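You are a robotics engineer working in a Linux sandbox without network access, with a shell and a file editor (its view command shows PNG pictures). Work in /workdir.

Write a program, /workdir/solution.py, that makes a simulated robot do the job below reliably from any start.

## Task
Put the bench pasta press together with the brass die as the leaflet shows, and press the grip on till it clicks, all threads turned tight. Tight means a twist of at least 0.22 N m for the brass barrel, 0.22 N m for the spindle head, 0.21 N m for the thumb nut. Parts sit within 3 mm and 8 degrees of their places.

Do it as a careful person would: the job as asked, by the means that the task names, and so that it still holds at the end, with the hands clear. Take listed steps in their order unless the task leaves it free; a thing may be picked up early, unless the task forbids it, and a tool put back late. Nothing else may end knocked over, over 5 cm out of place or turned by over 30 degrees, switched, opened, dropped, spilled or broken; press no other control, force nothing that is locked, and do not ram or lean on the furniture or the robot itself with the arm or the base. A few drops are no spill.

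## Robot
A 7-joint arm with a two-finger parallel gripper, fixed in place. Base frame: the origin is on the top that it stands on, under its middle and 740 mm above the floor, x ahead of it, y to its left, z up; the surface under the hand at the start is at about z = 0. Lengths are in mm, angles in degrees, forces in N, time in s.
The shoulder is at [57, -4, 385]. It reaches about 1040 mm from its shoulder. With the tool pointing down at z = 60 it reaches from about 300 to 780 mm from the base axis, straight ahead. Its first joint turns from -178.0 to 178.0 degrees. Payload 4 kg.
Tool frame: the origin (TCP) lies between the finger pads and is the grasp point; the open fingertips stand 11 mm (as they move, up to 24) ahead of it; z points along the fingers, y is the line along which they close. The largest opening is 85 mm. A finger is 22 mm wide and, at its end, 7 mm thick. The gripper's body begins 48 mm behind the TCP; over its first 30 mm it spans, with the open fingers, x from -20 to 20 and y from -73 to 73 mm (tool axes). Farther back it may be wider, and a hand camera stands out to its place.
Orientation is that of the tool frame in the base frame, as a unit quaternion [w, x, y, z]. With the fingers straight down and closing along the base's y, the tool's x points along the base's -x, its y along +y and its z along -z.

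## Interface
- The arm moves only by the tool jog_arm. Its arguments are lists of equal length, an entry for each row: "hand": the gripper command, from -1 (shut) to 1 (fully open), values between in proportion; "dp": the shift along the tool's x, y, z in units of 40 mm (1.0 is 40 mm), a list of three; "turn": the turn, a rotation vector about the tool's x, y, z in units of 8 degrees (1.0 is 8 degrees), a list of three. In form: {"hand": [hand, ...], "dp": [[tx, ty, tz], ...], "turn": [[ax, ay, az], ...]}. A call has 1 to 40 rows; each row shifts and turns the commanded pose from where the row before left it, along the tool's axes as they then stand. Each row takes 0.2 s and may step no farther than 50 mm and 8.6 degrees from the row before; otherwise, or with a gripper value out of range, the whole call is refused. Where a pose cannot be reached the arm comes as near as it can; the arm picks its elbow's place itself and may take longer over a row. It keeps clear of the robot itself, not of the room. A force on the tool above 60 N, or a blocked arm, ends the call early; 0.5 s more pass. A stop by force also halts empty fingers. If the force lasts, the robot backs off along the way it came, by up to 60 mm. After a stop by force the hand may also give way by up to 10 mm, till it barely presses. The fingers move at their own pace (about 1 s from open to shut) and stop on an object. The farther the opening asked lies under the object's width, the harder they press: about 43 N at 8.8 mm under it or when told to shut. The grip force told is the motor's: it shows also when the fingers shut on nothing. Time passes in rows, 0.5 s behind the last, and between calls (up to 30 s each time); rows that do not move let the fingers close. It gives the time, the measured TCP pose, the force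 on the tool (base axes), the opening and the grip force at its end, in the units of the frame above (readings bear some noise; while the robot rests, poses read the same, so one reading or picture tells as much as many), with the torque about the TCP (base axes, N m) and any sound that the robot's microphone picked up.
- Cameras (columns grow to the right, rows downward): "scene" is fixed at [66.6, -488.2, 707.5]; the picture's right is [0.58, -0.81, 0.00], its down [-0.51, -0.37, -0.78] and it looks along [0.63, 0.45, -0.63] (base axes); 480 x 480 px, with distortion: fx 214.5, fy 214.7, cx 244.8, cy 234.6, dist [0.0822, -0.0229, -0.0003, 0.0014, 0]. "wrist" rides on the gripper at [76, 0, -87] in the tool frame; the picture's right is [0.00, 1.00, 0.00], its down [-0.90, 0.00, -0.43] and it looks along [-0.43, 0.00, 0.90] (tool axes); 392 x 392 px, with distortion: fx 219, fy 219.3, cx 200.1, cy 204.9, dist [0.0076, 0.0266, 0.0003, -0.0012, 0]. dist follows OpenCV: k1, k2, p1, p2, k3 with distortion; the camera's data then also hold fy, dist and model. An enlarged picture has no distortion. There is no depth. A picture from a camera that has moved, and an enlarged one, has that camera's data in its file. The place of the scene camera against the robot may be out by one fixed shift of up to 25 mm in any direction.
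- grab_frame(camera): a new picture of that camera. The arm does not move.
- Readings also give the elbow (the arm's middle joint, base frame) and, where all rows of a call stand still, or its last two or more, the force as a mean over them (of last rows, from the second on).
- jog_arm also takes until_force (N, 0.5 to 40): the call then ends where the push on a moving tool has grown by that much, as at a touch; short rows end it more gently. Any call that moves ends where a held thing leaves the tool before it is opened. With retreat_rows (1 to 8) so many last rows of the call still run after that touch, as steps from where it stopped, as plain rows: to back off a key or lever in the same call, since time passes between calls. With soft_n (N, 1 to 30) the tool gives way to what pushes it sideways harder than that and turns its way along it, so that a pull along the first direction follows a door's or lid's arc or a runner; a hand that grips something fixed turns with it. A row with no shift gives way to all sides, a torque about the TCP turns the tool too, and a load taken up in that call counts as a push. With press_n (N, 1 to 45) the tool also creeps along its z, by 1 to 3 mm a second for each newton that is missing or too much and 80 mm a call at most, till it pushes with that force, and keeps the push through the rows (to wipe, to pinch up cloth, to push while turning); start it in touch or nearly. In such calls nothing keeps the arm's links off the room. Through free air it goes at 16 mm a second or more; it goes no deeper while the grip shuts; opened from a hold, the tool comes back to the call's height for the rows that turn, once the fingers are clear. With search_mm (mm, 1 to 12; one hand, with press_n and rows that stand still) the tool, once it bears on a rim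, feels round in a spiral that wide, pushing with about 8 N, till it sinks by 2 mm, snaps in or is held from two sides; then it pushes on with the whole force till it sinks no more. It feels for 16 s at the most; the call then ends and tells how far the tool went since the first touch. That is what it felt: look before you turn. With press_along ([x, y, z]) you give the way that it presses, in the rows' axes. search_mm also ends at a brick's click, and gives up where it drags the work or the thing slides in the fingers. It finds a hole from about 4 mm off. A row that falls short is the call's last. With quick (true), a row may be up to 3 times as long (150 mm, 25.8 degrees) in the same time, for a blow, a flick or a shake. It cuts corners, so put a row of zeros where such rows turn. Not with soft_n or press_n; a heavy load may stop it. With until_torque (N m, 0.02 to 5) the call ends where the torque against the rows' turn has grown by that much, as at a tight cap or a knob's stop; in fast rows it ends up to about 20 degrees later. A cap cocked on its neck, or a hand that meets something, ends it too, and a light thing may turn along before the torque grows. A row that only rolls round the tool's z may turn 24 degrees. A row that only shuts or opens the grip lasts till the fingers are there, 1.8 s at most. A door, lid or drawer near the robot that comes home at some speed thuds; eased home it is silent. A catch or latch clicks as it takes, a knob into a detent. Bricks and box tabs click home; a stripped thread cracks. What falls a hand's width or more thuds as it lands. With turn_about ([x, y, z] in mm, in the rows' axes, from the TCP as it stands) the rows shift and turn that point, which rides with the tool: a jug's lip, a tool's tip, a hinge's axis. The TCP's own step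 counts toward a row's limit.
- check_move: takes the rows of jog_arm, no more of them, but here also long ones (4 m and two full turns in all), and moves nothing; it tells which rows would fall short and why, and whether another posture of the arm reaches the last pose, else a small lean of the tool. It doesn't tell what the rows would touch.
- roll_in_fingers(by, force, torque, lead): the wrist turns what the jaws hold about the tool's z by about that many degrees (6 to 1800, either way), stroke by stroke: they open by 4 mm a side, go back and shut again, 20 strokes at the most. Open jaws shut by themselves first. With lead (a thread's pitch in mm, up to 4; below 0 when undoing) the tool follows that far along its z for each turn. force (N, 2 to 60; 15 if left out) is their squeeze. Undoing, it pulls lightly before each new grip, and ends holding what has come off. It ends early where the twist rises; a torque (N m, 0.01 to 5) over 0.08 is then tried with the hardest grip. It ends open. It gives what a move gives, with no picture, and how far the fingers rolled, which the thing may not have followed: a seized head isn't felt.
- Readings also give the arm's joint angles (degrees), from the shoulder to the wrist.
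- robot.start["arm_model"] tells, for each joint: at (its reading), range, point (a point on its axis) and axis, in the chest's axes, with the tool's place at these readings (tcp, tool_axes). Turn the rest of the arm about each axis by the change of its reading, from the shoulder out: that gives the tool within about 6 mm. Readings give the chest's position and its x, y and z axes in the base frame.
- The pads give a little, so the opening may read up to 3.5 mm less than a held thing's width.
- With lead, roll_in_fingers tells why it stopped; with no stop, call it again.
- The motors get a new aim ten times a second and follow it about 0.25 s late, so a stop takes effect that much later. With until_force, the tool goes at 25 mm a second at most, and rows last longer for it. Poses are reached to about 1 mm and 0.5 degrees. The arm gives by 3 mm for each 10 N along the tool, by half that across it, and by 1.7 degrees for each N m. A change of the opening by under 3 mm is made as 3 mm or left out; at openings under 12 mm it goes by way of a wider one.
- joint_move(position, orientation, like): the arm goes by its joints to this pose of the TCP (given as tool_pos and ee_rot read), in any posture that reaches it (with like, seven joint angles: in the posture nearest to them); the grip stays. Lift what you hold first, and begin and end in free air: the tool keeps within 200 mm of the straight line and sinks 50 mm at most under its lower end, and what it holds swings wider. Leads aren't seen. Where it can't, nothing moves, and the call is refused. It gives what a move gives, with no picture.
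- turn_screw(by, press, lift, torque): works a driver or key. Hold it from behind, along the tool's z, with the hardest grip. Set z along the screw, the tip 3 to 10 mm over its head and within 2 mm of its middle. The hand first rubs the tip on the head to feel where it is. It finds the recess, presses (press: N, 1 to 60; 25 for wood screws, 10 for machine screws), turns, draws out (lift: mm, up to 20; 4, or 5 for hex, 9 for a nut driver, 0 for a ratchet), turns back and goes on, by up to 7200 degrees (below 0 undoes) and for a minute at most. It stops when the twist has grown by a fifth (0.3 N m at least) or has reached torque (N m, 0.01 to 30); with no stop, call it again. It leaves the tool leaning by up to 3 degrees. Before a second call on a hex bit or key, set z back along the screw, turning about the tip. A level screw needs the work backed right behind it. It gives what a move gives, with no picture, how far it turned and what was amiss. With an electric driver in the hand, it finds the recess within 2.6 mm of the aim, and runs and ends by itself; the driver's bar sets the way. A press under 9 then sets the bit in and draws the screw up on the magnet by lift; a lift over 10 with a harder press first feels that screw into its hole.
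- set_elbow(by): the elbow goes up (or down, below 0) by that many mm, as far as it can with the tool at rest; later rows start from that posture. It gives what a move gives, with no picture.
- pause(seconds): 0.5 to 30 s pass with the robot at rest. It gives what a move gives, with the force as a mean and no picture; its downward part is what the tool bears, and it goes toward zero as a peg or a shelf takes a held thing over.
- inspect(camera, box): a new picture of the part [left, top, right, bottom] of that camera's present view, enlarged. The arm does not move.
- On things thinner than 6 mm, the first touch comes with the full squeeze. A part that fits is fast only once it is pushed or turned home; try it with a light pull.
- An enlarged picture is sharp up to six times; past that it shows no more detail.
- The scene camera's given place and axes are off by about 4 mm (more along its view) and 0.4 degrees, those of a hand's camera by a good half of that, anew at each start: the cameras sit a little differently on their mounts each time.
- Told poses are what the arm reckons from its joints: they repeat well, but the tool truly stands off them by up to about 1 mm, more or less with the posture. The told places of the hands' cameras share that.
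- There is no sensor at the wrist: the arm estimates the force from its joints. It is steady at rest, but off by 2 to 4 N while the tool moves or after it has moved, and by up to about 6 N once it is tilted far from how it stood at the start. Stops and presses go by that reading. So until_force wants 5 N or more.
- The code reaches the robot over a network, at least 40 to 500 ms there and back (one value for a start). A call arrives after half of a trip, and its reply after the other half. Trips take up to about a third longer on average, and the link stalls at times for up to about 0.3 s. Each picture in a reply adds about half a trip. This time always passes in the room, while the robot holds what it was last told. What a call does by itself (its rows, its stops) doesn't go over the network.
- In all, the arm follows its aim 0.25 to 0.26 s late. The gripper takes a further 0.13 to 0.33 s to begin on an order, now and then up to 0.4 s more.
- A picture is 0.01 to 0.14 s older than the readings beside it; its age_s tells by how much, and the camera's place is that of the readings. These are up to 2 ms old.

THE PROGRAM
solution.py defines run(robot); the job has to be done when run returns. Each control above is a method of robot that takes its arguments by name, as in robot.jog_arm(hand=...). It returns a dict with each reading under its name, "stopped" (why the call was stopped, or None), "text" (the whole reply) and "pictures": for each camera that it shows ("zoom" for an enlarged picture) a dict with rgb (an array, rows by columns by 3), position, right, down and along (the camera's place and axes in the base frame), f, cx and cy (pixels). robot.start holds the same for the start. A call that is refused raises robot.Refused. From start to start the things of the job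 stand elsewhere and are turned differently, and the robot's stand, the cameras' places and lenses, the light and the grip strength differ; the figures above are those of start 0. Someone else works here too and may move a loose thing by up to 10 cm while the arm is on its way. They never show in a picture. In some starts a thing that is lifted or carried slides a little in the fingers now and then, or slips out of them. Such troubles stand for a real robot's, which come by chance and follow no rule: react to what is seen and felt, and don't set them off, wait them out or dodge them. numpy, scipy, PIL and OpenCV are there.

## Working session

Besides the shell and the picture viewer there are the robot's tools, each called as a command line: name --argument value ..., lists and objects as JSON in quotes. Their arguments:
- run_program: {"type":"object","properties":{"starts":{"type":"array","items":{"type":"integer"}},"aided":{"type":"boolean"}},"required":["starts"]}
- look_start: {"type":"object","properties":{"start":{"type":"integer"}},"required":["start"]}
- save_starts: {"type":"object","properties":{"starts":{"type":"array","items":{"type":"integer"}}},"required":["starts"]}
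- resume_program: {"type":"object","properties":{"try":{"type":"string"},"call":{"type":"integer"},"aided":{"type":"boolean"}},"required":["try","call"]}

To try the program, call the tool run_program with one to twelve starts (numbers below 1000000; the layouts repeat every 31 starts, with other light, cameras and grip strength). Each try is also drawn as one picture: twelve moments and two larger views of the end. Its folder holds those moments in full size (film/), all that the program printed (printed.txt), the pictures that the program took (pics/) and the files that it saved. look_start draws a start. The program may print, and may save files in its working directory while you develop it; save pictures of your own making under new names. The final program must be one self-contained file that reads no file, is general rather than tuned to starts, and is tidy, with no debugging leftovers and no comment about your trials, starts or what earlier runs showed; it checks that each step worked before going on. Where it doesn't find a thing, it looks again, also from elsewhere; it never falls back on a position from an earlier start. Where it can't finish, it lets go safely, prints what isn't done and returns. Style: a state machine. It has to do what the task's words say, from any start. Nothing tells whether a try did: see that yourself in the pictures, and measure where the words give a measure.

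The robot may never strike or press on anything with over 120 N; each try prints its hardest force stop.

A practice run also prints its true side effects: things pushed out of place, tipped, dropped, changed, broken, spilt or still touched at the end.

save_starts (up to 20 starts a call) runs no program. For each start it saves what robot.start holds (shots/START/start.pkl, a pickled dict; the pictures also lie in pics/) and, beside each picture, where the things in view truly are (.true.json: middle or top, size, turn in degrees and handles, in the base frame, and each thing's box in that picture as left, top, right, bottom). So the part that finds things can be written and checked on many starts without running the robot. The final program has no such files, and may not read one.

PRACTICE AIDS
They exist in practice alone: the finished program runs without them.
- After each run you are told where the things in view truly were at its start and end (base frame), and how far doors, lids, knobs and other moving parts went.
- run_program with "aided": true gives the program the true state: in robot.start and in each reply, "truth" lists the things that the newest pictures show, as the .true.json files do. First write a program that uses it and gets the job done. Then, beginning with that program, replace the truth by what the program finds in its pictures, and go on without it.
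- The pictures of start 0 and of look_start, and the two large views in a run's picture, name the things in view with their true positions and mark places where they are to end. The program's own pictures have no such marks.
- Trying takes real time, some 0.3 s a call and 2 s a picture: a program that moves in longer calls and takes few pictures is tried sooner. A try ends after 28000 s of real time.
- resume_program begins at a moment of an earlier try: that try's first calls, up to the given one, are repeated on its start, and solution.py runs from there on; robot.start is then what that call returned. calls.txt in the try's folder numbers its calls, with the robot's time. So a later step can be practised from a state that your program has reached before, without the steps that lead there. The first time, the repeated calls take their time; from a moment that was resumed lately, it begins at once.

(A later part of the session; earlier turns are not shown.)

View /workdir/tmp/m.png

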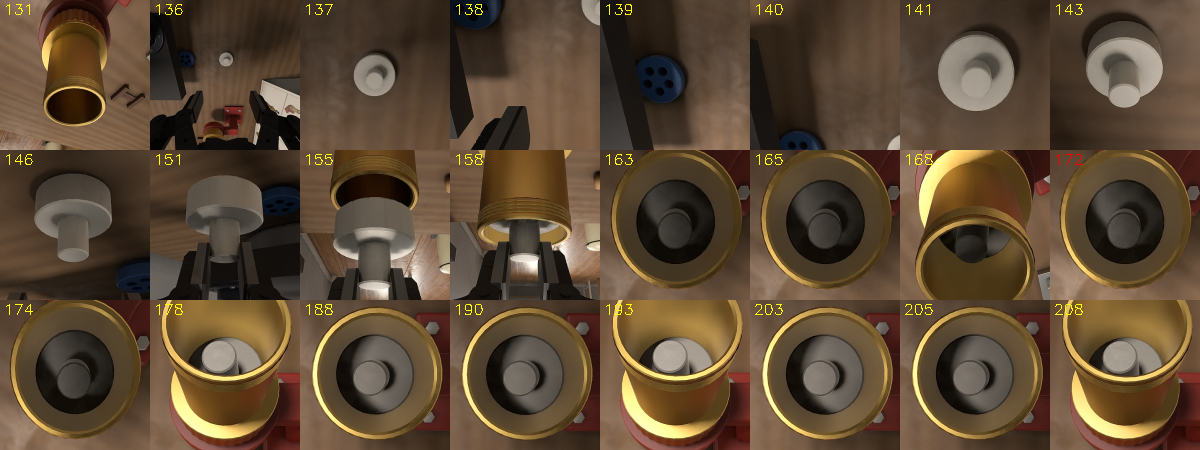

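```bash
cd /workdir; md5sum solution.py data/final_d.py; ls src dev; wc -l src/*
```

```text
9e54fa7edadbc4e69875ea83935a431e  solution.py
9e54fa7edadbc4e69875ea83935a431e  data/final_d.py
dev:
base.py
build.sh
dm.py
drops.py
dry.py
dry_notch.py
dry_tidy.py
dry_touch.py
dry_under.py
dv.py
ed.py
homes_check.py
keep.sh
kin.py
lay.py
lint.py
log.sh
meas.py
meas2.py
meas3.py
mont.py
off.py
pauses.py
pic.py
seq.py
stats.py
sv.py
t_collect.py
t_common.py
t_creep.py
t_drop.py
t_head.py
t_held.py
t_hide.py
t_jm.py
t_leaf.py
t_m1.py
t_m2.py
t_m3.py
t_m4.py
t_m5.py
t_m6.py
t_m7.py
t_m8.py
t_m9.py
t_notch.py
t_perch.py
t_rec.py
t_res.py
t_restore.py
t_stand.py
t_survey.py
t_tidy.py
tomo.py
views.py
wide.py
zv.py

src:
00_head.py
10_shapes.py
20_kit.py
30_fit.py
35_find.py
40_kin.py
45_space.py
50_arm.py
55_debug.py
60_plan.py
65_bench.py
70_job.py
    93 src/00_head.py
   200 src/10_shapes.py
    38 src/20_kit.py
   154 src/30_fit.py
   350 src/35_find.py
    93 src/40_kin.py
   164 src/45_space.py
   188 src/50_arm.py
    13 src/55_debug.py
   294 src/60_plan.py
   158 src/65_bench.py
   746 src/70_job.py
  2491 total
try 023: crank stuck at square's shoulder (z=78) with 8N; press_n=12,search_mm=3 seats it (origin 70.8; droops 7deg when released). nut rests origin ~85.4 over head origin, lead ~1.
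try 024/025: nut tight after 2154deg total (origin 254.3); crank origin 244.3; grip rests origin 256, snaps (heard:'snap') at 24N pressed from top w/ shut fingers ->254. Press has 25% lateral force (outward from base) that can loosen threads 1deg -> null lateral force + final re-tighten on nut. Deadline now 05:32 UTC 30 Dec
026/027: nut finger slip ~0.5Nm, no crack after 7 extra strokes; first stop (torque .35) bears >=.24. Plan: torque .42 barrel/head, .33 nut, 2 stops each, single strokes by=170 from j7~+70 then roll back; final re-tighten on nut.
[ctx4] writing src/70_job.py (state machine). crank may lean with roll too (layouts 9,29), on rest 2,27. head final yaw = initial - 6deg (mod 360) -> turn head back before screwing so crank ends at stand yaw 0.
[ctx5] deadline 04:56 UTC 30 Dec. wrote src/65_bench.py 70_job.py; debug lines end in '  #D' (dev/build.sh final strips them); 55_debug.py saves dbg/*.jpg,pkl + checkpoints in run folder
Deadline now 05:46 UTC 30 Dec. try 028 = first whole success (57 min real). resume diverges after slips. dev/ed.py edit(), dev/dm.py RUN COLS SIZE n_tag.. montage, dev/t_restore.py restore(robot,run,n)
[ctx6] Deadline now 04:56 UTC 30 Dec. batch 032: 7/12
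[ctx7] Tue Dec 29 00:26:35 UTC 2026 applying TODO (router, planner, park)
dev/dry.py all 0|1 / drop SEED REPS / <partword> SEED REPS = offline kinematic dry run of the state machine
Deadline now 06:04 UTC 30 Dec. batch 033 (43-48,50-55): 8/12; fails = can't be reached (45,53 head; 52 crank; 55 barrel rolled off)
```

```bash
cd /workdir; cat src/70_job.py
```

```text
# ---------------------------------------------------------------- moving, looking and handling

HOVER = 12.0
STROKE = 170.0


class Worker:
    """The arm at the bench: what the states of the job do with it."""

    def __init__(self, robot):
        self.arm, self.bench = Arm(robot), Bench()
        self.model = self.arm.model
        self.held, self.held_width = None, 0.0

    # ---- moving

    def router(self):
        return Router(self.model, self.bench.things(), round(self.arm.opening), self.held)

    def try_travel(self, postures, costs):
        """Goes to the cheapest of some postures to which a way is free; gives its index, or None."""
        router = self.router()
        for k in np.argsort(costs)[:8]:
            for _ in range(3):
                stops = np.isfinite(costs[k]) and router.route(self.arm.joints, postures[k])
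                if not stops:
                    break
                if self.arm.follow(stops):
                    return k
        return None

    def travel(self, postures, costs):
        index = self.try_travel(postures, costs)
        if index is None:
            self.clear_away()
            raise Setback("there is no free way for the arm")
        return index

    def go_near(self, tool, posture):
        """Goes to a tool pose in a posture like the given one, or else in any; tells whether it found a way."""
        alike, good = self.model.polish(posture[None], tool[None, :3, 3], tool[None, :3, :3], 6)
        q = np.vstack([alike[good], self.model.postures(tool)[0]])
        costs = np.where(arm_room(self.model, q, self.bench.things()) > 5, np.abs(q - posture).max(1), np.inf)
        return self.try_travel(q, costs) is not None

    def go_above(self, point, wrist):
        """Goes with the tool pointing down to a point, with the last joint at a given angle."""
        q, _ = self.model.postures(pose(point, axes_from(-Z, point)))
        costs = self.model.strain(q)
        q[:, 6] = wrist
        self.travel(q, costs)

    def clear_away(self, far=60.0, **options):
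        """Moves the hand, with what it holds, in a straight line into the freest space above or behind it."""
        router, tool = self.router(), self.arm.aim
        ways = [Z, -tool[:3, 2], *(unit(heading(side) + Z * rise) for rise in (2, 0.6, 0.15) for side in range(0, 360, 30))]
        lines = np.array([[pose(way * s) @ tool for s in np.linspace(0, far, 9)[1:]] for way in ways])
        rooms = np.minimum(router.tool_room(lines.reshape(-1, 4, 4)), 12).reshape(len(ways), -1)
        q, good = self.model.polish(np.tile(self.arm.joints, (len(ways), 1)), lines[:, -1, :3, 3], lines[:, -1, :3, :3], 6)
        good &= (self.model.margin(q).min(1) > 2) & (arm_room(self.model, q, router.things) > 5)
        merits = rooms.min(1) + rooms.mean(1) + 12 * np.array(ways)[:, 2] + 8 * np.minimum(rooms.min(1) + 2, 0) + 100 * good
        return self.arm.glide(lines[np.argmax(merits), -1], 60, **options)

    def back_out(self, opening):
        """Opens the fingers and draws them straight back."""
        self.arm.set_opening(opening)
        self.held = None
        self.arm.glide(self.arm.aim @ pose(-Z * STAND_OFF))

    def lower(self):
        """Lowers the held part straight down till it touches, and lets go of it."""
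        self.arm.glide(pose(-Z * self.arm.aim[2, 3]) @ self.arm.aim, 25, until_force=6)
        self.back_out(self.held_width + 16)

    # ---- looking

    def look_at(self, subject, distance, slant, earlier=()):
        """Goes where the camera has a clear sight of a thing, from another side than in the earlier views."""
        tools, misses = viewpoints(subject.middle, distance, slant)
        eyes = tools[:, :3, :3] @ CAMERA_PLACE + tools[:, :3, 3]
        for view in earlier:
            misses += 3 * (unit(eyes - subject.middle) @ unit(view.eye - subject.middle) > 0.92)
        router = self.router()
        free = np.flatnonzero(router.tool_room(tools) > router.ROOM)
        q, index = self.model.postures(tools[free], (0, -25, 25))
        index = free[index]
        marks = carry(subject.pose, subject.shape.corners[::len(subject.shape.corners) // 25 + 1])
        hiders = self.bench.hiders(subject.shape)
        hidden = cache(lambda eye: 1 - in_sight(marks, np.array(eye), hiders, 6).mean())
        costs = misses[index] + self.model.effort(q, self.arm.joints) + [9 * hidden(tuple(eye)) for eye in eyes[index].round()]
        costs[np.minimum(arm_room(self.model, q, router.things), self_room(self.model, q)) < router.ROOM] = np.inf
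        self.travel(q, costs)

    def picture_of(self, thing):
        return self.arm.picture(thing.middle, 1.1 * thing.shape.radius + 12)

    def sweep(self, found, centre=None, radius=np.inf):
        """Looks closely at what could be loose things in the camera's view, or at those round a centre and at that centre.

        `found` has the evidence for the things seen so far.
        """
        bench, view = self.bench, self.arm.picture()
        shapes = [shape for shape in LIES if shape not in bench.mounted]
        known = lambda: [bench.loose[shape] for shape in found]
        points = [point for point in likely_parts(view, bench.standing() + known())
                  if bench.on_table(point) and (centre is None or math.dist(point[:2], centre[:2]) < radius)]
        for point in points[:14] + ([] if centre is None else [centre]):
            if view.shows(view.project(point[None]), view.cover(known(), 3))[0]:
                close = self.arm.picture(point, 85)
                close.blocked |= close.cover(bench.standing(), 4)
                thing, result = recognise(close, point, shapes, bench.upset) or (None, None)
                if thing and bench.knocked(thing):
                    log('knocked',thing.shape.name,thing.middle)  #D
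                    bench.upset.add(thing.shape)
                    thing, result = recognise(close, point, shapes, bench.upset) or (None, None)
                if centre is not None: note('spot',close,[thing or Thing(NUT,pose(point))],result or Fit(None,None))  #D
                log('spot',close.n,point,thing and (thing.shape.name,thing.middle,round(result.score,2),round(result.evidence)))  #D
                if thing and result.evidence > found.get(thing.shape, 0) and not bench.deceptive(thing):
                    found[thing.shape] = result.evidence
                    bench.note(thing)
                    for gone in found.keys() - bench.loose.keys():
                        del found[gone]
        return view

    def sight_rest(self, point):
        """Takes down where the crank's rest is, if it is near a point."""
        rest = recognise_rest(self.arm.picture(point, 140), point, self.bench.hiders(REST))
        if rest:
            self.bench.fixtures[REST] = rest
            self.bench.note_home(rest)
            note('rest',SEEN[-1],[rest],Fit(None,None),rest.middle)  #D

    def seek_rest(self, view, points):
        """Searches round those of some points that a view shows, one by one, till the crank's rest is known."""
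        for point in points[view.shows(view.project(points))]:
            if REST not in self.bench.fixtures:
                self.sight_rest(point)

    def sight_bystander(self, thing):
        """Finds the crank's rest or the spare die anew, at or round the place where it should be."""
        bench, shape = self.bench, thing.shape
        bench.loose.pop(shape, None)
        if shape is REST:
            bench.fixtures.pop(REST, None)
            rings = [heading(side) * far for far, step in ((0, 360), (150, 60), (280, 30)) for side in range(0, 360, step)]
            self.seek_rest(self.arm.picture(), thing.middle + rings)
            if REST in bench.fixtures:
                bench.loose[REST] = bench.fixtures.pop(REST)
        else:
            self.sweep({}, thing.middle, 400)
        if shape not in bench.loose:
            raise Setback(f"the {shape.name} is not where it stood")
        return bench.loose[shape]

    def sight_stack(self, view, point, things):
        """The shift that takes a point on some mounted things to where the view shows it; none if the held part hides them."""
        hiders = self.bench.hiders(*(thing.shape for thing in things)) + ([self.in_hand] if self.held else [])
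        result = fit(things, [view], pose(point), [2, 2, 0.3, 0, 0, 0], 2, hiders)
        note('stack',view,things,result,result.motion[:3,3])  #D
        if self.held and (result.length < 150 or result.score < 0.35):
            return np.zeros(3)
        if result.score < 0.3:
            raise Setback(f"the {things[-1].shape.name} doesn't show where it should be")
        return result.motion[:3, 3] * [1, 1, 0]

    def sight_perched(self, part):
        """Looks from three sides for a part that was meant to be mounted; takes it down as loose if it lies on the press."""
        bench, shape, views = self.bench, part.shape, []
        bench.loose[shape] = raised = part.moved(pose(Z * (STEP_OF[shape].entry - part.place[2])))
        point = raised.place + Z * min(shape.middle[2], 30)
        for _ in range(3):
            self.look_at(raised, 240, 38, views)
            views.append(self.arm.picture(point, shape.radius + 55))
        for v in views: note('perchview',v,[part],Fit(None,None),point,v.truth.get(part.shape.name,{}).get('centre'),v.truth.get(part.shape.name,{}).get('tilt'))  #D
        del bench.loose[shape]
        if seen := recognise_perched(shape, views, point, bench.stack):
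            bench.loose[shape] = seen
            note('perched',views[-1],[seen],Fit(None,None),seen.middle,round(angle_between(seen.axis,Z)))  #D

    def sight_square(self, views):
        """Measures how the spindle head is turned, from its square."""
        head, tries = self.bench.mounted[HEAD], []
        head = head.moved(pose(self.sight_stack(views[-1], carry(head.pose, SQUARE.middle), [head])))
        for yaw in range(0, 90, 10):
            square = Thing(SQUARE, pose(head.place, turn(Z, yaw)))
            result = fit([square], views, pose(square.middle), [0.4, 0.4, 0.4, 0, 0, 5], 0.7, [head])
            tries.append((result.score, bearing(square.moved(result.motion).pose[:3, 0])))
        log('square',np.round(np.array(tries)*[100,1]).astype(int).tolist(),'stand',round(bearing(self.bench.stand.pose[:3,0]),1))  #D
        self.bench.mounted[HEAD].pose[:3, :3] = turn(Z, max(tries)[1])

    # ---- handling

    @property
    def in_hand(self):
        return self.held.moved(self.arm.tool)

    @property
    def hold(self):
        return Hold(inverse(self.held.pose), self.held_width)

    def holding(self):
        return -4.5 < self.arm.opening - self.held_width < 3

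    def measure_held(self, view=None):
        """Measures how the held part sits in the fingers."""
        if not self.holding():
            raise Setback(f"the {self.held.shape.name} has left the fingers")
        tool, part = self.arm.tool, self.in_hand
        view, pads = view or self.picture_of(part), tool @ pose(Z * (fingertip(self.held_width) - 8))
        seen, result = measure_between_pads(part, view, pads, self.bench.hiders())
        note('held',view,[seen],result,measure_between_pads.tries,np.array(gap(pads, seen.pose @ inverse(part.pose) @ pads)),seen.place)  #D
        if result.score > 0.35:
            self.held = seen.moved(inverse(tool))
        elif result.length > 4 * part.shape.radius:
            raise Setback(f"the {part.shape.name} doesn't show in the fingers")

    def bring_over(self, goal_sets, rise):
        """Brings the held part to a height over the best of some poses; gives the Reach for that pose, or None."""
        planner = Planner(self.model, self.bench.things())
        for goals in goal_sets:
            reach = planner.set_down(self.hold, goals, self.arm.joints)
            if reach and self.go_near(pose(Z * rise) @ reach.tool, reach.posture):
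                return reach
        return None

    def surround(self, part):
        """Puts the open fingers round a threaded part from above, with the wrist wound back for a stroke; gives their pose."""
        arm, hold = self.arm, STEP_OF[part.shape].thread.hold
        arm.set_opening(hold.width + 16)
        tools = np.array([part.pose @ hold.spun(angle).tool for angle in range(0, 360, 30)])
        q, index = self.model.postures(pose(Z * (part.shape.height + 55 - hold.tool[2, 3])) @ tools)
        grasp = tools[index[self.travel(q, self.model.strain(q) + np.abs(q[:, 6] - STROKE / 2) / 30)]]
        grasp = pose(self.sight_stack(self.picture_of(part), part.middle, [part])) @ grasp
        if arm.glide(grasp, 25, until_force=12):
            raise Setback(f"the fingers met something on their way round the {part.shape.name}")
        return grasp

    def screw(self, part):
        """Turns a threaded part till the twist has stopped two strokes in a row; tells whether it did."""
        arm, step = self.arm, STEP_OF[part.shape]
        thread = step.thread
        grasp = self.surround(part)
        posture, lowest, stops = arm.joints, step.home + thread.hold.tool[2, 3], 0
        for _ in range(math.ceil((step.rest - step.home) / thread.lead * 360 / STROKE) + 8):
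            stops = stops + 1 if arm.stroke(STROKE, lead=thread.lead, torque=thread.torque) else 0
            if stops == 2:
                break
            grasp[2, 3] = np.clip(arm.tool[2, 3], lowest, max(lowest, grasp[2, 3]))
            arm.rewind(grasp, posture)
        arm.glide(pose(Z * (part.shape.height + 55 - thread.hold.tool[2, 3])) @ arm.aim)
        return stops == 2


# ---------------------------------------------------------------- the job

class State(Enum):
    FIND_STAND = auto()
    CALIBRATE = auto()
    SURVEY = auto()
    SEARCH = auto()
    LOCATE = auto()
    TAKE = auto()
    NUDGE = auto()
    PARK = auto()
    MOUNT = auto()
    CHECK = auto()
    FASTEN = auto()
    PRESS = auto()
    TIDY = auto()
    RECOVER = auto()
    FINISH = auto()
    GIVE_UP = auto()
    DONE = auto()


class Job(Worker):
    """The state machine: each state has a method of its name that does the work and gives the next state."""

    PATIENCE = 14
    TROUBLES = Setback, ValueError, LookupError, cv2.error  # a picture or a plan with nothing in it raises one of the last three

    def __init__(self, robot):
        super().__init__(robot)
        self.calibrated = False
        self.checked = True
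        self.secured = set()
        self.failed_grasps, self.failed_holds = [], []
        self.last_seen = None
        self.setbacks, self.trouble = Counter(), ""

    def run(self):
        state = State.FIND_STAND
        while state is not State.DONE:
            log('=====',state.name,len(self.bench.mounted),'t',self.arm.reading['t'],'call',COUNT[0]); checkpoint(self,state)  #D
            try:
                state = getattr(self, state.name.lower())()
            except self.TROUBLES as setback:
                log('SETBACK',setback); print(round(self.arm.reading['t']),COUNT[0],state.name,setback)  #D
< truncated lines 299-468 >
..._holds_on(shape), goals, np.inf) for goals in bench.parking(part)]
        options += [(State.MOUNT, holds, goals, np.inf) for goals in seats]
        for then, holds, goals, dearest in options:
            transfer = planner.transfer(part, holds, goals, self.arm.joints, self.failed_grasps)
            if transfer and transfer.cost < dearest:
                return transfer, then
        return None, State.NUDGE if shape in STEP_OF else State.GIVE_UP

    def take(self):
        """Takes the next part and lifts it clear."""
        arm, bench, shape = self.arm, self.bench, self.subject
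        part = bench.loose[shape]
        if shape is not CRANK and abs(part.axis[2]) < 0.9:
            part = Thing(shape, pose(part.place, axes_from(part.axis, Z)))
        transfer, then = self.plan_transfer(part)
        if transfer is None:
            return then
        hold, reach = transfer.hold, transfer.take
        log('plan',then.name,round(transfer.cost,1),'w',hold.width,'open',reach.opening,'lean',round(angle_between(reach.tool[:3,2],-Z)),'pitch',round(angle_between(hold.tool[:3,2],-Z)),hold.tool[:3,3],round(hold.cost,1),round(hold.sway,1))  #D
        arm.set_opening(reach.opening)
        if not self.go_near(reach.tool @ pose(-Z * STAND_OFF), reach.posture):
            self.failed_grasps.append(reach.tool)
            raise Setback(f"there is no free way to the {shape.name}")
        grasp = self.confirm_place(part) @ reach.tool
        arm.glide(grasp @ pose(-Z * STAND_OFF * 0.7))
        arm.glide(grasp, 25, until_force=10)
        self.held_width = hold.width
        if gap(arm.tool, grasp)[0] < 3.5:
            arm.set_opening(hold.width - 12)
        if not self.holding():
            self.failed_grasps.append(grasp)
            self.back_out(reach.opening)
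            raise Setback(f"the fingers did not get hold of the {shape.name}")
        self.held = Thing(shape, inverse(hold.tool))
        del bench.loose[shape]
        if self.clear_away(70, until_force=18) and self.holding():
            arm.glide(grasp, 25, until_force=10)
            self.failed_grasps.append(grasp)
            self.back_out(reach.opening)
            bench.loose[shape] = part
            raise Setback(f"the {shape.name} did not come away")
        self.measure_held()
        return then

    def confirm_place(self, part):
        """Looks at a part once more before the fingers go in; gives the small motion that it is off by."""
        view, hiders = self.picture_of(part), self.bench.hiders(part.shape, REST)
        result = fit([part], [view], pose(part.middle), [1.5, 1.5, 1, 0, 0, 2], 3, hiders)
        other, other_fit = recognise(view, part.middle, LIES.keys() & {part.shape}, self.bench.upset) or (part, result)
        note('confirm',view,[part.moved(result.motion)],result,carry(result.motion,part.middle)-part.middle,other.middle-part.middle,round(other_fit.score,2))  #D
        moved = math.dist(other.middle, part.middle) > 5 and other_fit.evidence > 1.2 * result.evidence
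        if moved or result.score < 0.42 or math.dist(carry(result.motion, part.middle), part.middle) > 5:
            raise Setback(f"the {part.shape.name} has been moved")
        return pose(-Z * result.motion[2, 3]) @ result.motion

    def nudge(self):
        """Pushes a part that can't be taken where it lies a little way into the open: at its foot, or else over low things."""
        arm, bench, shape = self.arm, self.bench, self.step.shape
        part = bench.loose[shape]
        planner = Planner(self.model, bench.things(shape))
        push = planner.push(part, arm.joints, 4) or planner.push(part, arm.joints, REST.height + 3)
        log('push',push and (round(push.cost,1),push.shift,round(angle_between(push.tool[:3,2],-Z))))  #D
        if push is None:
            raise Setback(f"the {shape.name} can't be reached")
        arm.set_opening(0)
        if not self.go_near(push.tool @ pose(-Z * STAND_OFF), push.posture):
            raise Setback(f"there is no free way to the {shape.name}")
        if not arm.glide(push.tool, 25, until_force=8):
            arm.glide(pose(push.shift) @ push.tool, 18, until_force=12)
        bench.loose[shape] = part.moved(pose((arm.tool - push.tool)[:3, 3] * [0.8, 0.8, 0]))
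        bench.upset.add(shape)
        self.clear_away()
        arm.set_opening(WIDEST)
        return self.detour(State.LOCATE, f"the {shape.name} can't be reached")

    def park(self):
        """Lays the held part on a free piece of the table; at worst just as it hangs in the fingers."""
        arm, bench, shape = self.arm, self.bench, self.held.shape
        low = max(carry(self.held.pose, shape.corners)[:, 2].max(), fingertip(self.held_width) + 5)
        spot = bench.free_spot(self.in_hand) + Z * low
        hanging = np.array([pose(spot, turn(Z, yaw) @ DOWN) @ self.held.pose for yaw in range(0, 360, 30)])
        reach = self.bring_over([*bench.parking(self.in_hand), hanging], 45)
        if reach is None:
            self.clear_away()
            raise Setback(f"the {shape.name} can't be set down as it is held")
        goal = reach.tool @ self.held.pose
        with suppress(Setback):
            self.measure_held()
        if self.holding() and not arm.glide(pose(Z * 12) @ goal @ self.hold.tool, 25, until_force=10):
            arm.glide(pose(-Z * 4.5) @ goal @ self.hold.tool, 12, until_force=6)
        if not self.holding():
            raise Setback(f"the {shape.name} has left the fingers")
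        bench.loose[shape] = Thing(shape, pose(-Z * 2.5) @ goal)
        bench.upset.add(shape)
        self.back_out(reach.opening)
        return self.detour(self.next_task(), f"the {shape.name} can't be brought to its place")

    def mount(self):
        """Sets the held part on the press; it is let go only when it has gone all the way on."""
        arm, bench, step = self.arm, self.bench, self.step
        rise = step.entry + HOVER - step.rest
        reach = self.bring_over(bench.seats(step.shape, step.rest), rise)
        if reach is None:
            self.failed_holds.append(self.hold)
            return State.PARK
        seat = reach.tool @ self.held.pose
        mouth = seat[:3, 3] + Z * (step.entry - step.rest)
        below = [bench.mounted[CRANK]] if step.shape is GRIP else bench.stack[-2:]
        for _ in range(3):
            view = arm.picture(mouth + Z * (HOVER / 2 + step.shape.height / 4), max(45, 1.3 * step.shape.radius))
            self.measure_held(view)
            goal = pose(self.sight_stack(view, mouth, below)) @ seat @ self.hold.tool
            far, wide = gap(arm.tool @ self.held.pose, pose(Z * rise) @ goal @ self.held.pose)
            log('off',round(far,1),round(wide,1))  #D
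            if far < 3 and wide < 2.5:
                break
            arm.glide(pose(Z * rise) @ goal, 25, until_force=12)
        arm.heard = ""
        stopped = arm.glide(pose(Z * (rise - HOVER + 4)) @ goal, 25, until_force=10)
        if not stopped:
            arm.glide(pose(-Z * (0 if step.slides_home else 3)) @ goal, 12, until_force=8)
        log('depth',self.in_hand.place[2]-step.rest)  #D
        if self.holding() and self.in_hand.place[2] > step.rest + 2.3:
            arm.jog(np.zeros((4, 6)), press_n=11, search_mm=3, press_along=(-arm.tool[2, :3]).tolist())
            log('depth after search',self.in_hand.place[2]-step.rest)  #D
            if step.slides_home and self.in_hand.place[2] < step.entry - 10:
                arm.glide(pose(Z * (step.rest - self.in_hand.place[2])) @ arm.aim, 25, until_force=8)
        self.measure_held()
        if self.in_hand.place[2] > step.rest + (10 if step.slides_home else 3.2):
            arm.glide(pose(Z * (step.entry + HOVER - self.in_hand.place[2])) @ arm.aim, 30)
            raise Setback(f"the {step.shape.name} did not go on")
        self.presume_mounted(seat)
        self.back_out(reach.opening)
        return State.CHECK

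    def check(self):
        """Looks whether the top part of the press sits in its place."""
        bench, views = self.bench, []
        part = bench.stack[-1]
        shape, step = part.shape, STEP_OF[part.shape]
        for _ in range(3):
            self.look_at(part, 170, 10 if shape is PISTON else 35, views)
            if shape is GRIP:
                self.sight_crank()
                part.pose[:2, 3] = bench.seats(GRIP, 0)[0][0][:2, 3]
            views.append(self.picture_of(part))
            seen, result = measure_mounted(part, views, bench.hiders(shape))
            off, lean = seen.place - part.place, angle_between(seen.axis, Z)
            note('check',views[-1],[seen],result,off,round(lean,1),round(wrap(bearing(seen.pose[:3,0])-bearing(part.pose[:3,0])),1))  #D
            shown = result.score > (0.35 if shape is PISTON else 0.5) and seen.place[2] > step.home - 3.5
            shown = shown and (shape is not PISTON or shows_white(seen, views[-1], bench.stack[:-1]))
            if shown and np.hypot(*off[:2]) < 3 and off[2] < 2.5 and lean < 11:
                if shape is HEAD and HEAD in self.secured:
                    self.sight_square([self.arm.picture(carry(part.pose, SQUARE.middle), 22)])
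                if shape is CRANK:
                    part.pose[:3, :3] = seen.pose[:3, :3]
                if shape is NUT and NUT in self.secured:
                    self.sight_crank()
                if step.thread is None and shape is not GRIP:
                    self.secured.add(shape)
                self.checked, self.last_seen = True, None
                self.failed_grasps, self.failed_holds = [], []
                return self.next_task()
        del bench.mounted[shape]
        self.secured.discard(shape)
        bench.note_fall(shape)
        if shown and result.score > 0.5:
            bench.loose[shape] = seen
        else:
            self.sight_perched(part)
        if shape in bench.loose:
            self.checked = True
            return self.detour(State.TAKE, f"the {shape.name} does not sit right")
        self.last_seen = part.middle
        raise Setback(f"the {shape.name} is not on the press")

    def sight_crank(self):
        """Measures which way the crank points; the nut holds it level, but it has some play on its square."""
        crank = self.bench.mounted[CRANK]
        crank.pose[:3, :3] = axes_from(Z, crank.pose[:3, 0])
        view = self.picture_of(crank)
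        result = fit([crank], [view], crank.pose, [1, 1, 0.5, 0, 0, 6], 5, self.bench.hiders(CRANK))
        crank.pose[:3, :3] = result.motion[:3, :3] @ crank.pose[:3, :3]
        note('crank',view,[crank],result,round(wrap(bearing(crank.pose[:3,0])-bearing(self.bench.stand.pose[:3,0])),1))  #D

    def fasten(self):
        """Screws the top part tight."""
        part = self.bench.stack[-1]
        self.checked = False
        if not self.screw(part):
            raise Setback(f"the {part.shape.name} did not come tight")
        part.pose[2, 3] = STEP_OF[part.shape].home
        self.secured.add(part.shape)
        return State.CHECK

    def press(self):
        """Presses the grip on with the shut fingers till it clicks, then makes sure that the threads are still tight."""
        arm, grip = self.arm, self.bench.mounted[GRIP]
        clicked = lambda: "snap" in arm.heard or "click" in arm.heard
        self.checked = False
        if not clicked():
            arm.set_opening(0)
            touch = grip.place + Z * (GRIP.height + fingertip(0))
            q, _ = self.model.postures([pose(touch + Z * 30, turn(Z, side) @ DOWN) for side in range(0, 360, 30)])
            self.travel(q, self.model.effort(q, arm.joints))
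            above = pose(touch + self.sight_stack(self.picture_of(grip), grip.middle, [grip]) + Z * 8, arm.aim[:3, :3])
            arm.glide(above)
            if not arm.glide(pose(-Z * 18) @ above, 10, until_force=6):
                raise Setback("the fingers did not meet the grip")
            for push in (12, 20, 28, 36, 45):
                if not clicked():
                    arm.jog(np.zeros((6, 6)), press_n=push)
            if not clicked():
                arm.glide(pose(-Z * 2.5) @ arm.aim, 5)
            arm.glide(pose(Z * 30) @ above, 40)
            if not clicked():
                raise Setback("the grip did not click")
        grip.pose[2, 3] = STEP_OF[GRIP].home
        if not self.screw(self.bench.mounted[NUT]):
            raise Setback("the threads did not come tight again")
        self.secured.add(GRIP)
        return State.CHECK

    def tidy(self):
        """Looks whether a falling part has knocked away the crank's rest or the spare die, which then has to go back."""
        bench = self.bench
        thing = bench.homes[self.subject]
        for distance in (380, 240):
            self.look_at(thing, distance, 25 + 10 * (self.detours % 3))
            thing = self.sight_bystander(thing)
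            shift, yaw = bench.way_home(thing)
            log('tidy',thing.shape.name,shift,round(yaw))  #D
            if np.linalg.norm(shift) < 43 and abs(yaw) < 25:
                del bench.homes[thing.shape]
                return self.next_task()
        return self.detour(State.TAKE, f"the {thing.shape.name} is out of place")

    def recover(self):
        """Finds out whether the hand still holds its part, and gets it clear of things."""
        arm = self.arm
        arm.call("pause", seconds=2)
        if self.held and not self.holding():
            part, self.held = self.in_hand, None
            self.bench.note_fall(part.shape)
            self.last_seen, self.checked = part.middle, False
            seat = self.bench.seats(part.shape, 0)[0][0]
            if part.shape in STEP_OF and math.dist(part.place[:2], seat[:2, 3]) < 50 and part.place[2] > 80:
                self.presume_mounted()
            arm.set_opening(self.held_width + 11)
        if self.router().tool_room(arm.tool[None])[0] < (8 if self.held else 20):
            self.clear_away()
        if self.held and self.held.shape in STEP_OF and self.detours % 3 and self.held_width > 10:
            return State.MOUNT
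        if self.held:
            self.failed_holds.append(self.hold)
            return State.PARK
        return self.next_task()

    def finish(self):
        self.clear_away()
        print("The press is together: its threads are tight and the grip has clicked on.")
        return State.DONE

    def give_up(self):
        """Lays down what the hand holds, gets clear, and tells what is not done."""
        trouble = self.trouble
        for lay_down in (self.park, self.park, self.lower):
            with suppress(*self.TROUBLES):
                if self.held and self.holding():
                    lay_down()
        with suppress(*self.TROUBLES):
            self.clear_away()
        missing = [step.shape.name for step in STEPS if step.shape not in self.secured]
        print(f"Not done: {', '.join(missing) or 'tidying up'}; {trouble}.")
        return State.DONE


def run(robot):
    Job(robot).run()
```

```bash
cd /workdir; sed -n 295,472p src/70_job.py
```

```text
            try:
                state = getattr(self, state.name.lower())()
            except self.TROUBLES as setback:
                log('SETBACK',setback); print(round(self.arm.reading['t']),COUNT[0],state.name,setback)  #D
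                state = self.detour(State.RECOVER, str(setback))

    @property
    def detours(self):
        """How often the present step has not gone the straight way."""
        return self.setbacks[len(self.secured)]

    def detour(self, state, trouble):
        """Takes down a trouble; gives the state that deals with it, unless the present step has had too many."""
        self.trouble = trouble
        self.setbacks[len(self.secured)] += 1
        return state if self.detours <= self.PATIENCE else State.GIVE_UP

    @property
    def step(self):
        """The step whose part goes on next."""
        return STEPS[len(self.bench.mounted)]

    @property
    def subject(self):
        """The shape that is handled next: a part of the press or, once that is together, a thing to be put back."""
        return next(iter(self.bench.homes)) if GRIP in self.secured else self.step.shape

    def next_task(self):
        """The state that carries the job on from how things stand."""
        if STAND not in self.bench.fixtures:
            return State.FIND_STAND
        if not self.calibrated:
            return State.CALIBRATE
        top = self.bench.stack[-1].shape
        if top is not STAND and not self.checked:
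            return State.CHECK
        if top is not STAND and top not in self.secured:
            return State.PRESS if top is GRIP else State.FASTEN
        if top is GRIP:
            return State.TIDY if self.bench.fallen and self.bench.homes else State.FINISH
        return State.LOCATE if self.step.shape in self.bench.loose else State.SURVEY

    def presume_mounted(self, part_pose=None):
        """Counts the next part as let go on the press, which has yet to be checked."""
        step = self.step
        height = step.rest if step.thread or step.shape is GRIP else step.home
        seat = self.bench.seats(step.shape, height)[0][0]
        self.bench.loose.pop(step.shape, None)
        self.bench.mounted[step.shape] = Thing(step.shape, seat if part_pose is None else pose(seat[:3, 3], part_pose[:3, :3]))
        self.checked = False

    def find_stand(self):
        """Looks for the stand from where the hand is, then all round from higher up, then from either side.

        It counts as found once all of it shows from overhead: its round ring alone doesn't tell how it is turned.
        """
        start = self.arm.tool[:3, 3] * [1, 1, 0]
        stations = [(turn(Z, side) @ start + Z * 450, wrist) for side in (0, -35, 35) for wrist in (90, -30, -150)]
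        for station in [None, *stations]:
            if station:
                self.go_above(*station)
            for point in likely_stands(self.arm.picture()):
                if glimpse := recognise_stand(self.arm.picture(point, 170), point):
                    self.go_above(glimpse.place + Z * 470, np.copysign(135, self.arm.joints[6]))
                    view = self.arm.picture(glimpse.place + Z * 50, 170)
                    stand = recognise_stand(view, glimpse.place + Z * 50)
                    log('stand',glimpse.place,round(bearing(glimpse.pose[:3,0])),stand and (stand.place,round(bearing(stand.pose[:3,0]),1),view.share_shown(stand),fit([stand],[view],pose(stand.middle),[8,8,0,0,0,8],5).score))  #D
                    if stand and view.share_shown(stand) > 0.9:
                        self.bench.set_stand(stand)
                        return State.CALIBRATE
        raise Setback("the stand is nowhere to be seen")

    def calibrate(self):
        """Measures the stand, and with it how the camera sits on the hand, from five sides."""
        stand, side, views = self.bench.stand, np.copysign(1, self.arm.joints[6]), []
        for height, wrist in ((470, 135), (470, -15), (170, -15), (170, -135), (170, 105)):
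            self.go_above(stand.place + Z * height, side * wrist)
            views.append(self.arm.picture(stand.place + Z * 95, 55 if height < 200 else 70))
        result = fit([stand], views, pose(stand.place + Z * 90), [8, 8, 0, 0, 0, 3], 5, camera_slack=(3, 0.4))
        note('cal',views[-1],[stand.moved(result.motion)],result,result.camera[:3,3],stand.moved(result.motion).place)  #D
        if result.score < 0.4:
            del self.bench.fixtures[STAND], self.bench.fixtures[WALLS]
            raise Setback("what looked like the stand doesn't measure like it")
        self.arm.mount_error = self.arm.mount_error @ result.camera
        self.bench.set_stand(stand.moved(result.motion))
        self.calibrated = True
        return State.SURVEY

    def survey(self):
        """Looks for the next part where it was last seen, or else for all loose things from over the stand."""
        arm, bench, shape = self.arm, self.bench, self.step.shape
        stand, found = bench.stand, {}
        pieces = sorted(((x, y, 0) for x in range(-320, 321, 160) for y in (-220, -60, 100)), key=np.linalg.norm)
        if self.last_seen is not None:
            below = self.last_seen * [1, 1, 0]
            self.look_at(Thing(shape, pose(below)), 380, 0)
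            self.sweep(found, below, 300)
        if shape not in found:
            for side in (0, 120, 240):
                q, _ = self.model.postures([pose(stand.place + Z * 470, stand.pose[:3, :3] @ turn(Z, side + 90 + off) @ DOWN)
                                            for off in (-15, 0, 15)])
                self.travel(q, self.model.effort(q, arm.joints))
                if LEAFLET not in bench.fixtures:
                    bench.fixtures[LEAFLET] = recognise_leaflet([arm.picture()], stand)
                    note('leaflet',SEEN[-1],[bench.fixtures[LEAFLET]],Fit(None,None),bench.fixtures[LEAFLET].middle)  #D
                self.seek_rest(self.sweep(found), carry(stand.pose, np.array(pieces)))
        return State.LOCATE if shape in found else State.SEARCH

    def search(self):
        """Looks for a lost part under the ring, then on each piece of the table that the camera has not yet had in plain view."""
        bench, shape = self.bench, self.step.shape
        bench.upset.add(shape)
        unseen, found = bench.table_marks(), {}
        spot, distance, slant = bench.stand.place, 260, 50
        for _ in range(16):
            with suppress(Setback):
                self.look_at(Thing(shape, pose(spot * [1, 1, 0])), distance, slant)
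            view = self.sweep(found, spot)
            if shape in found:
                return State.LOCATE
            mask = view.cover(bench.standing())
            plain = np.all([view.shows(view.project(unseen + 30 * way), mask) for way in (X, Y, -X, -Y)], axis=0)
            plain &= np.linalg.norm(unseen - view.eye, axis=1) < 650
            unseen = unseen[~plain & (np.linalg.norm(unseen - spot, axis=1) > 70)]
            log('unseen',len(unseen),carry(inverse(bench.stand.pose),spot))  #D
            if not len(unseen):
                break
            neighbours = np.sum(np.linalg.norm(unseen - unseen[:, None], axis=2) < 200, axis=1)
            spot = unseen[np.argmax(neighbours - np.linalg.norm(unseen - bench.stand.place, axis=1) / 25)]
            distance, slant = 380, 12 * (1 + self.detours % 3)
        bench.missed.clear()
        self.presume_mounted()
        raise Setback(f"the {shape.name} is nowhere on the table")

    def locate(self):
        """Measures the next part and its neighbours where they lie, from above and from one side."""
        bench, shape = self.bench, self.step.shape
        part = bench.loose[shape]
        if part.middle[2] > 70:
            self.presume_mounted()
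            return State.CHECK
        if self.detours > 2:
            bench.upset.add(shape)
        found, views, self.last_seen = {}, [], part.middle
        for slant in (10, 35, 50):
            if shape not in found:
                self.look_at(part, 290, slant, views)
                views.append(self.sweep(found, part.middle, 150))
        if shape not in found:
            bench.missed.append(part)
            bench.loose.pop(shape, None)
            raise Setback(f"the {shape.name} is no longer where it was")
        part = bench.loose[shape]
        if REST not in bench.fixtures or shape is CRANK:
            self.sight_rest(part.middle)
        views = [self.picture_of(part)]
        self.look_at(part, 200, 35, views)
        views.append(self.picture_of(part))
        part, result = refine(part, views, bench.hiders(shape, REST))
        for v in views: note('refine',v,[part],result,part.middle,round(angle_between(part.axis,Z)))  #D
        if result.score < 0.36:
            bench.missed.append(part)
            raise Setback(f"the {shape.name} doesn't show in the same place from both sides")
        bench.loose[shape] = part
        return State.TAKE

    def plan_transfer(self, part):
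        """How to take a part, and the state to follow: it is laid better first if it can't be mounted well as it lies."""
        bench, shape = self.bench, part.shape
        planner = Planner(self.model, bench.things(shape))
        seats = bench.seats(shape, self.step.rest) if shape in STEP_OF else []
        holds = [hold.doubted(self.failed_holds) for hold in holds_on(shape)]
        options = [(State.MOUNT, holds, goals, 6.5 + self.detours) for goals in seats[:None if self.detours > 3 else 1]]
        options += [(State.PARK, carrying_holds_on(shape), goals, np.inf) for goals in bench.parking(part)]
        options += [(State.MOUNT, holds, goals, np.inf) for goals in seats]
        for then, holds, goals, dearest in options:
            transfer = planner.transfer(part, holds, goals, self.arm.joints, self.failed_grasps)
            if transfer and transfer.cost < dearest:
```

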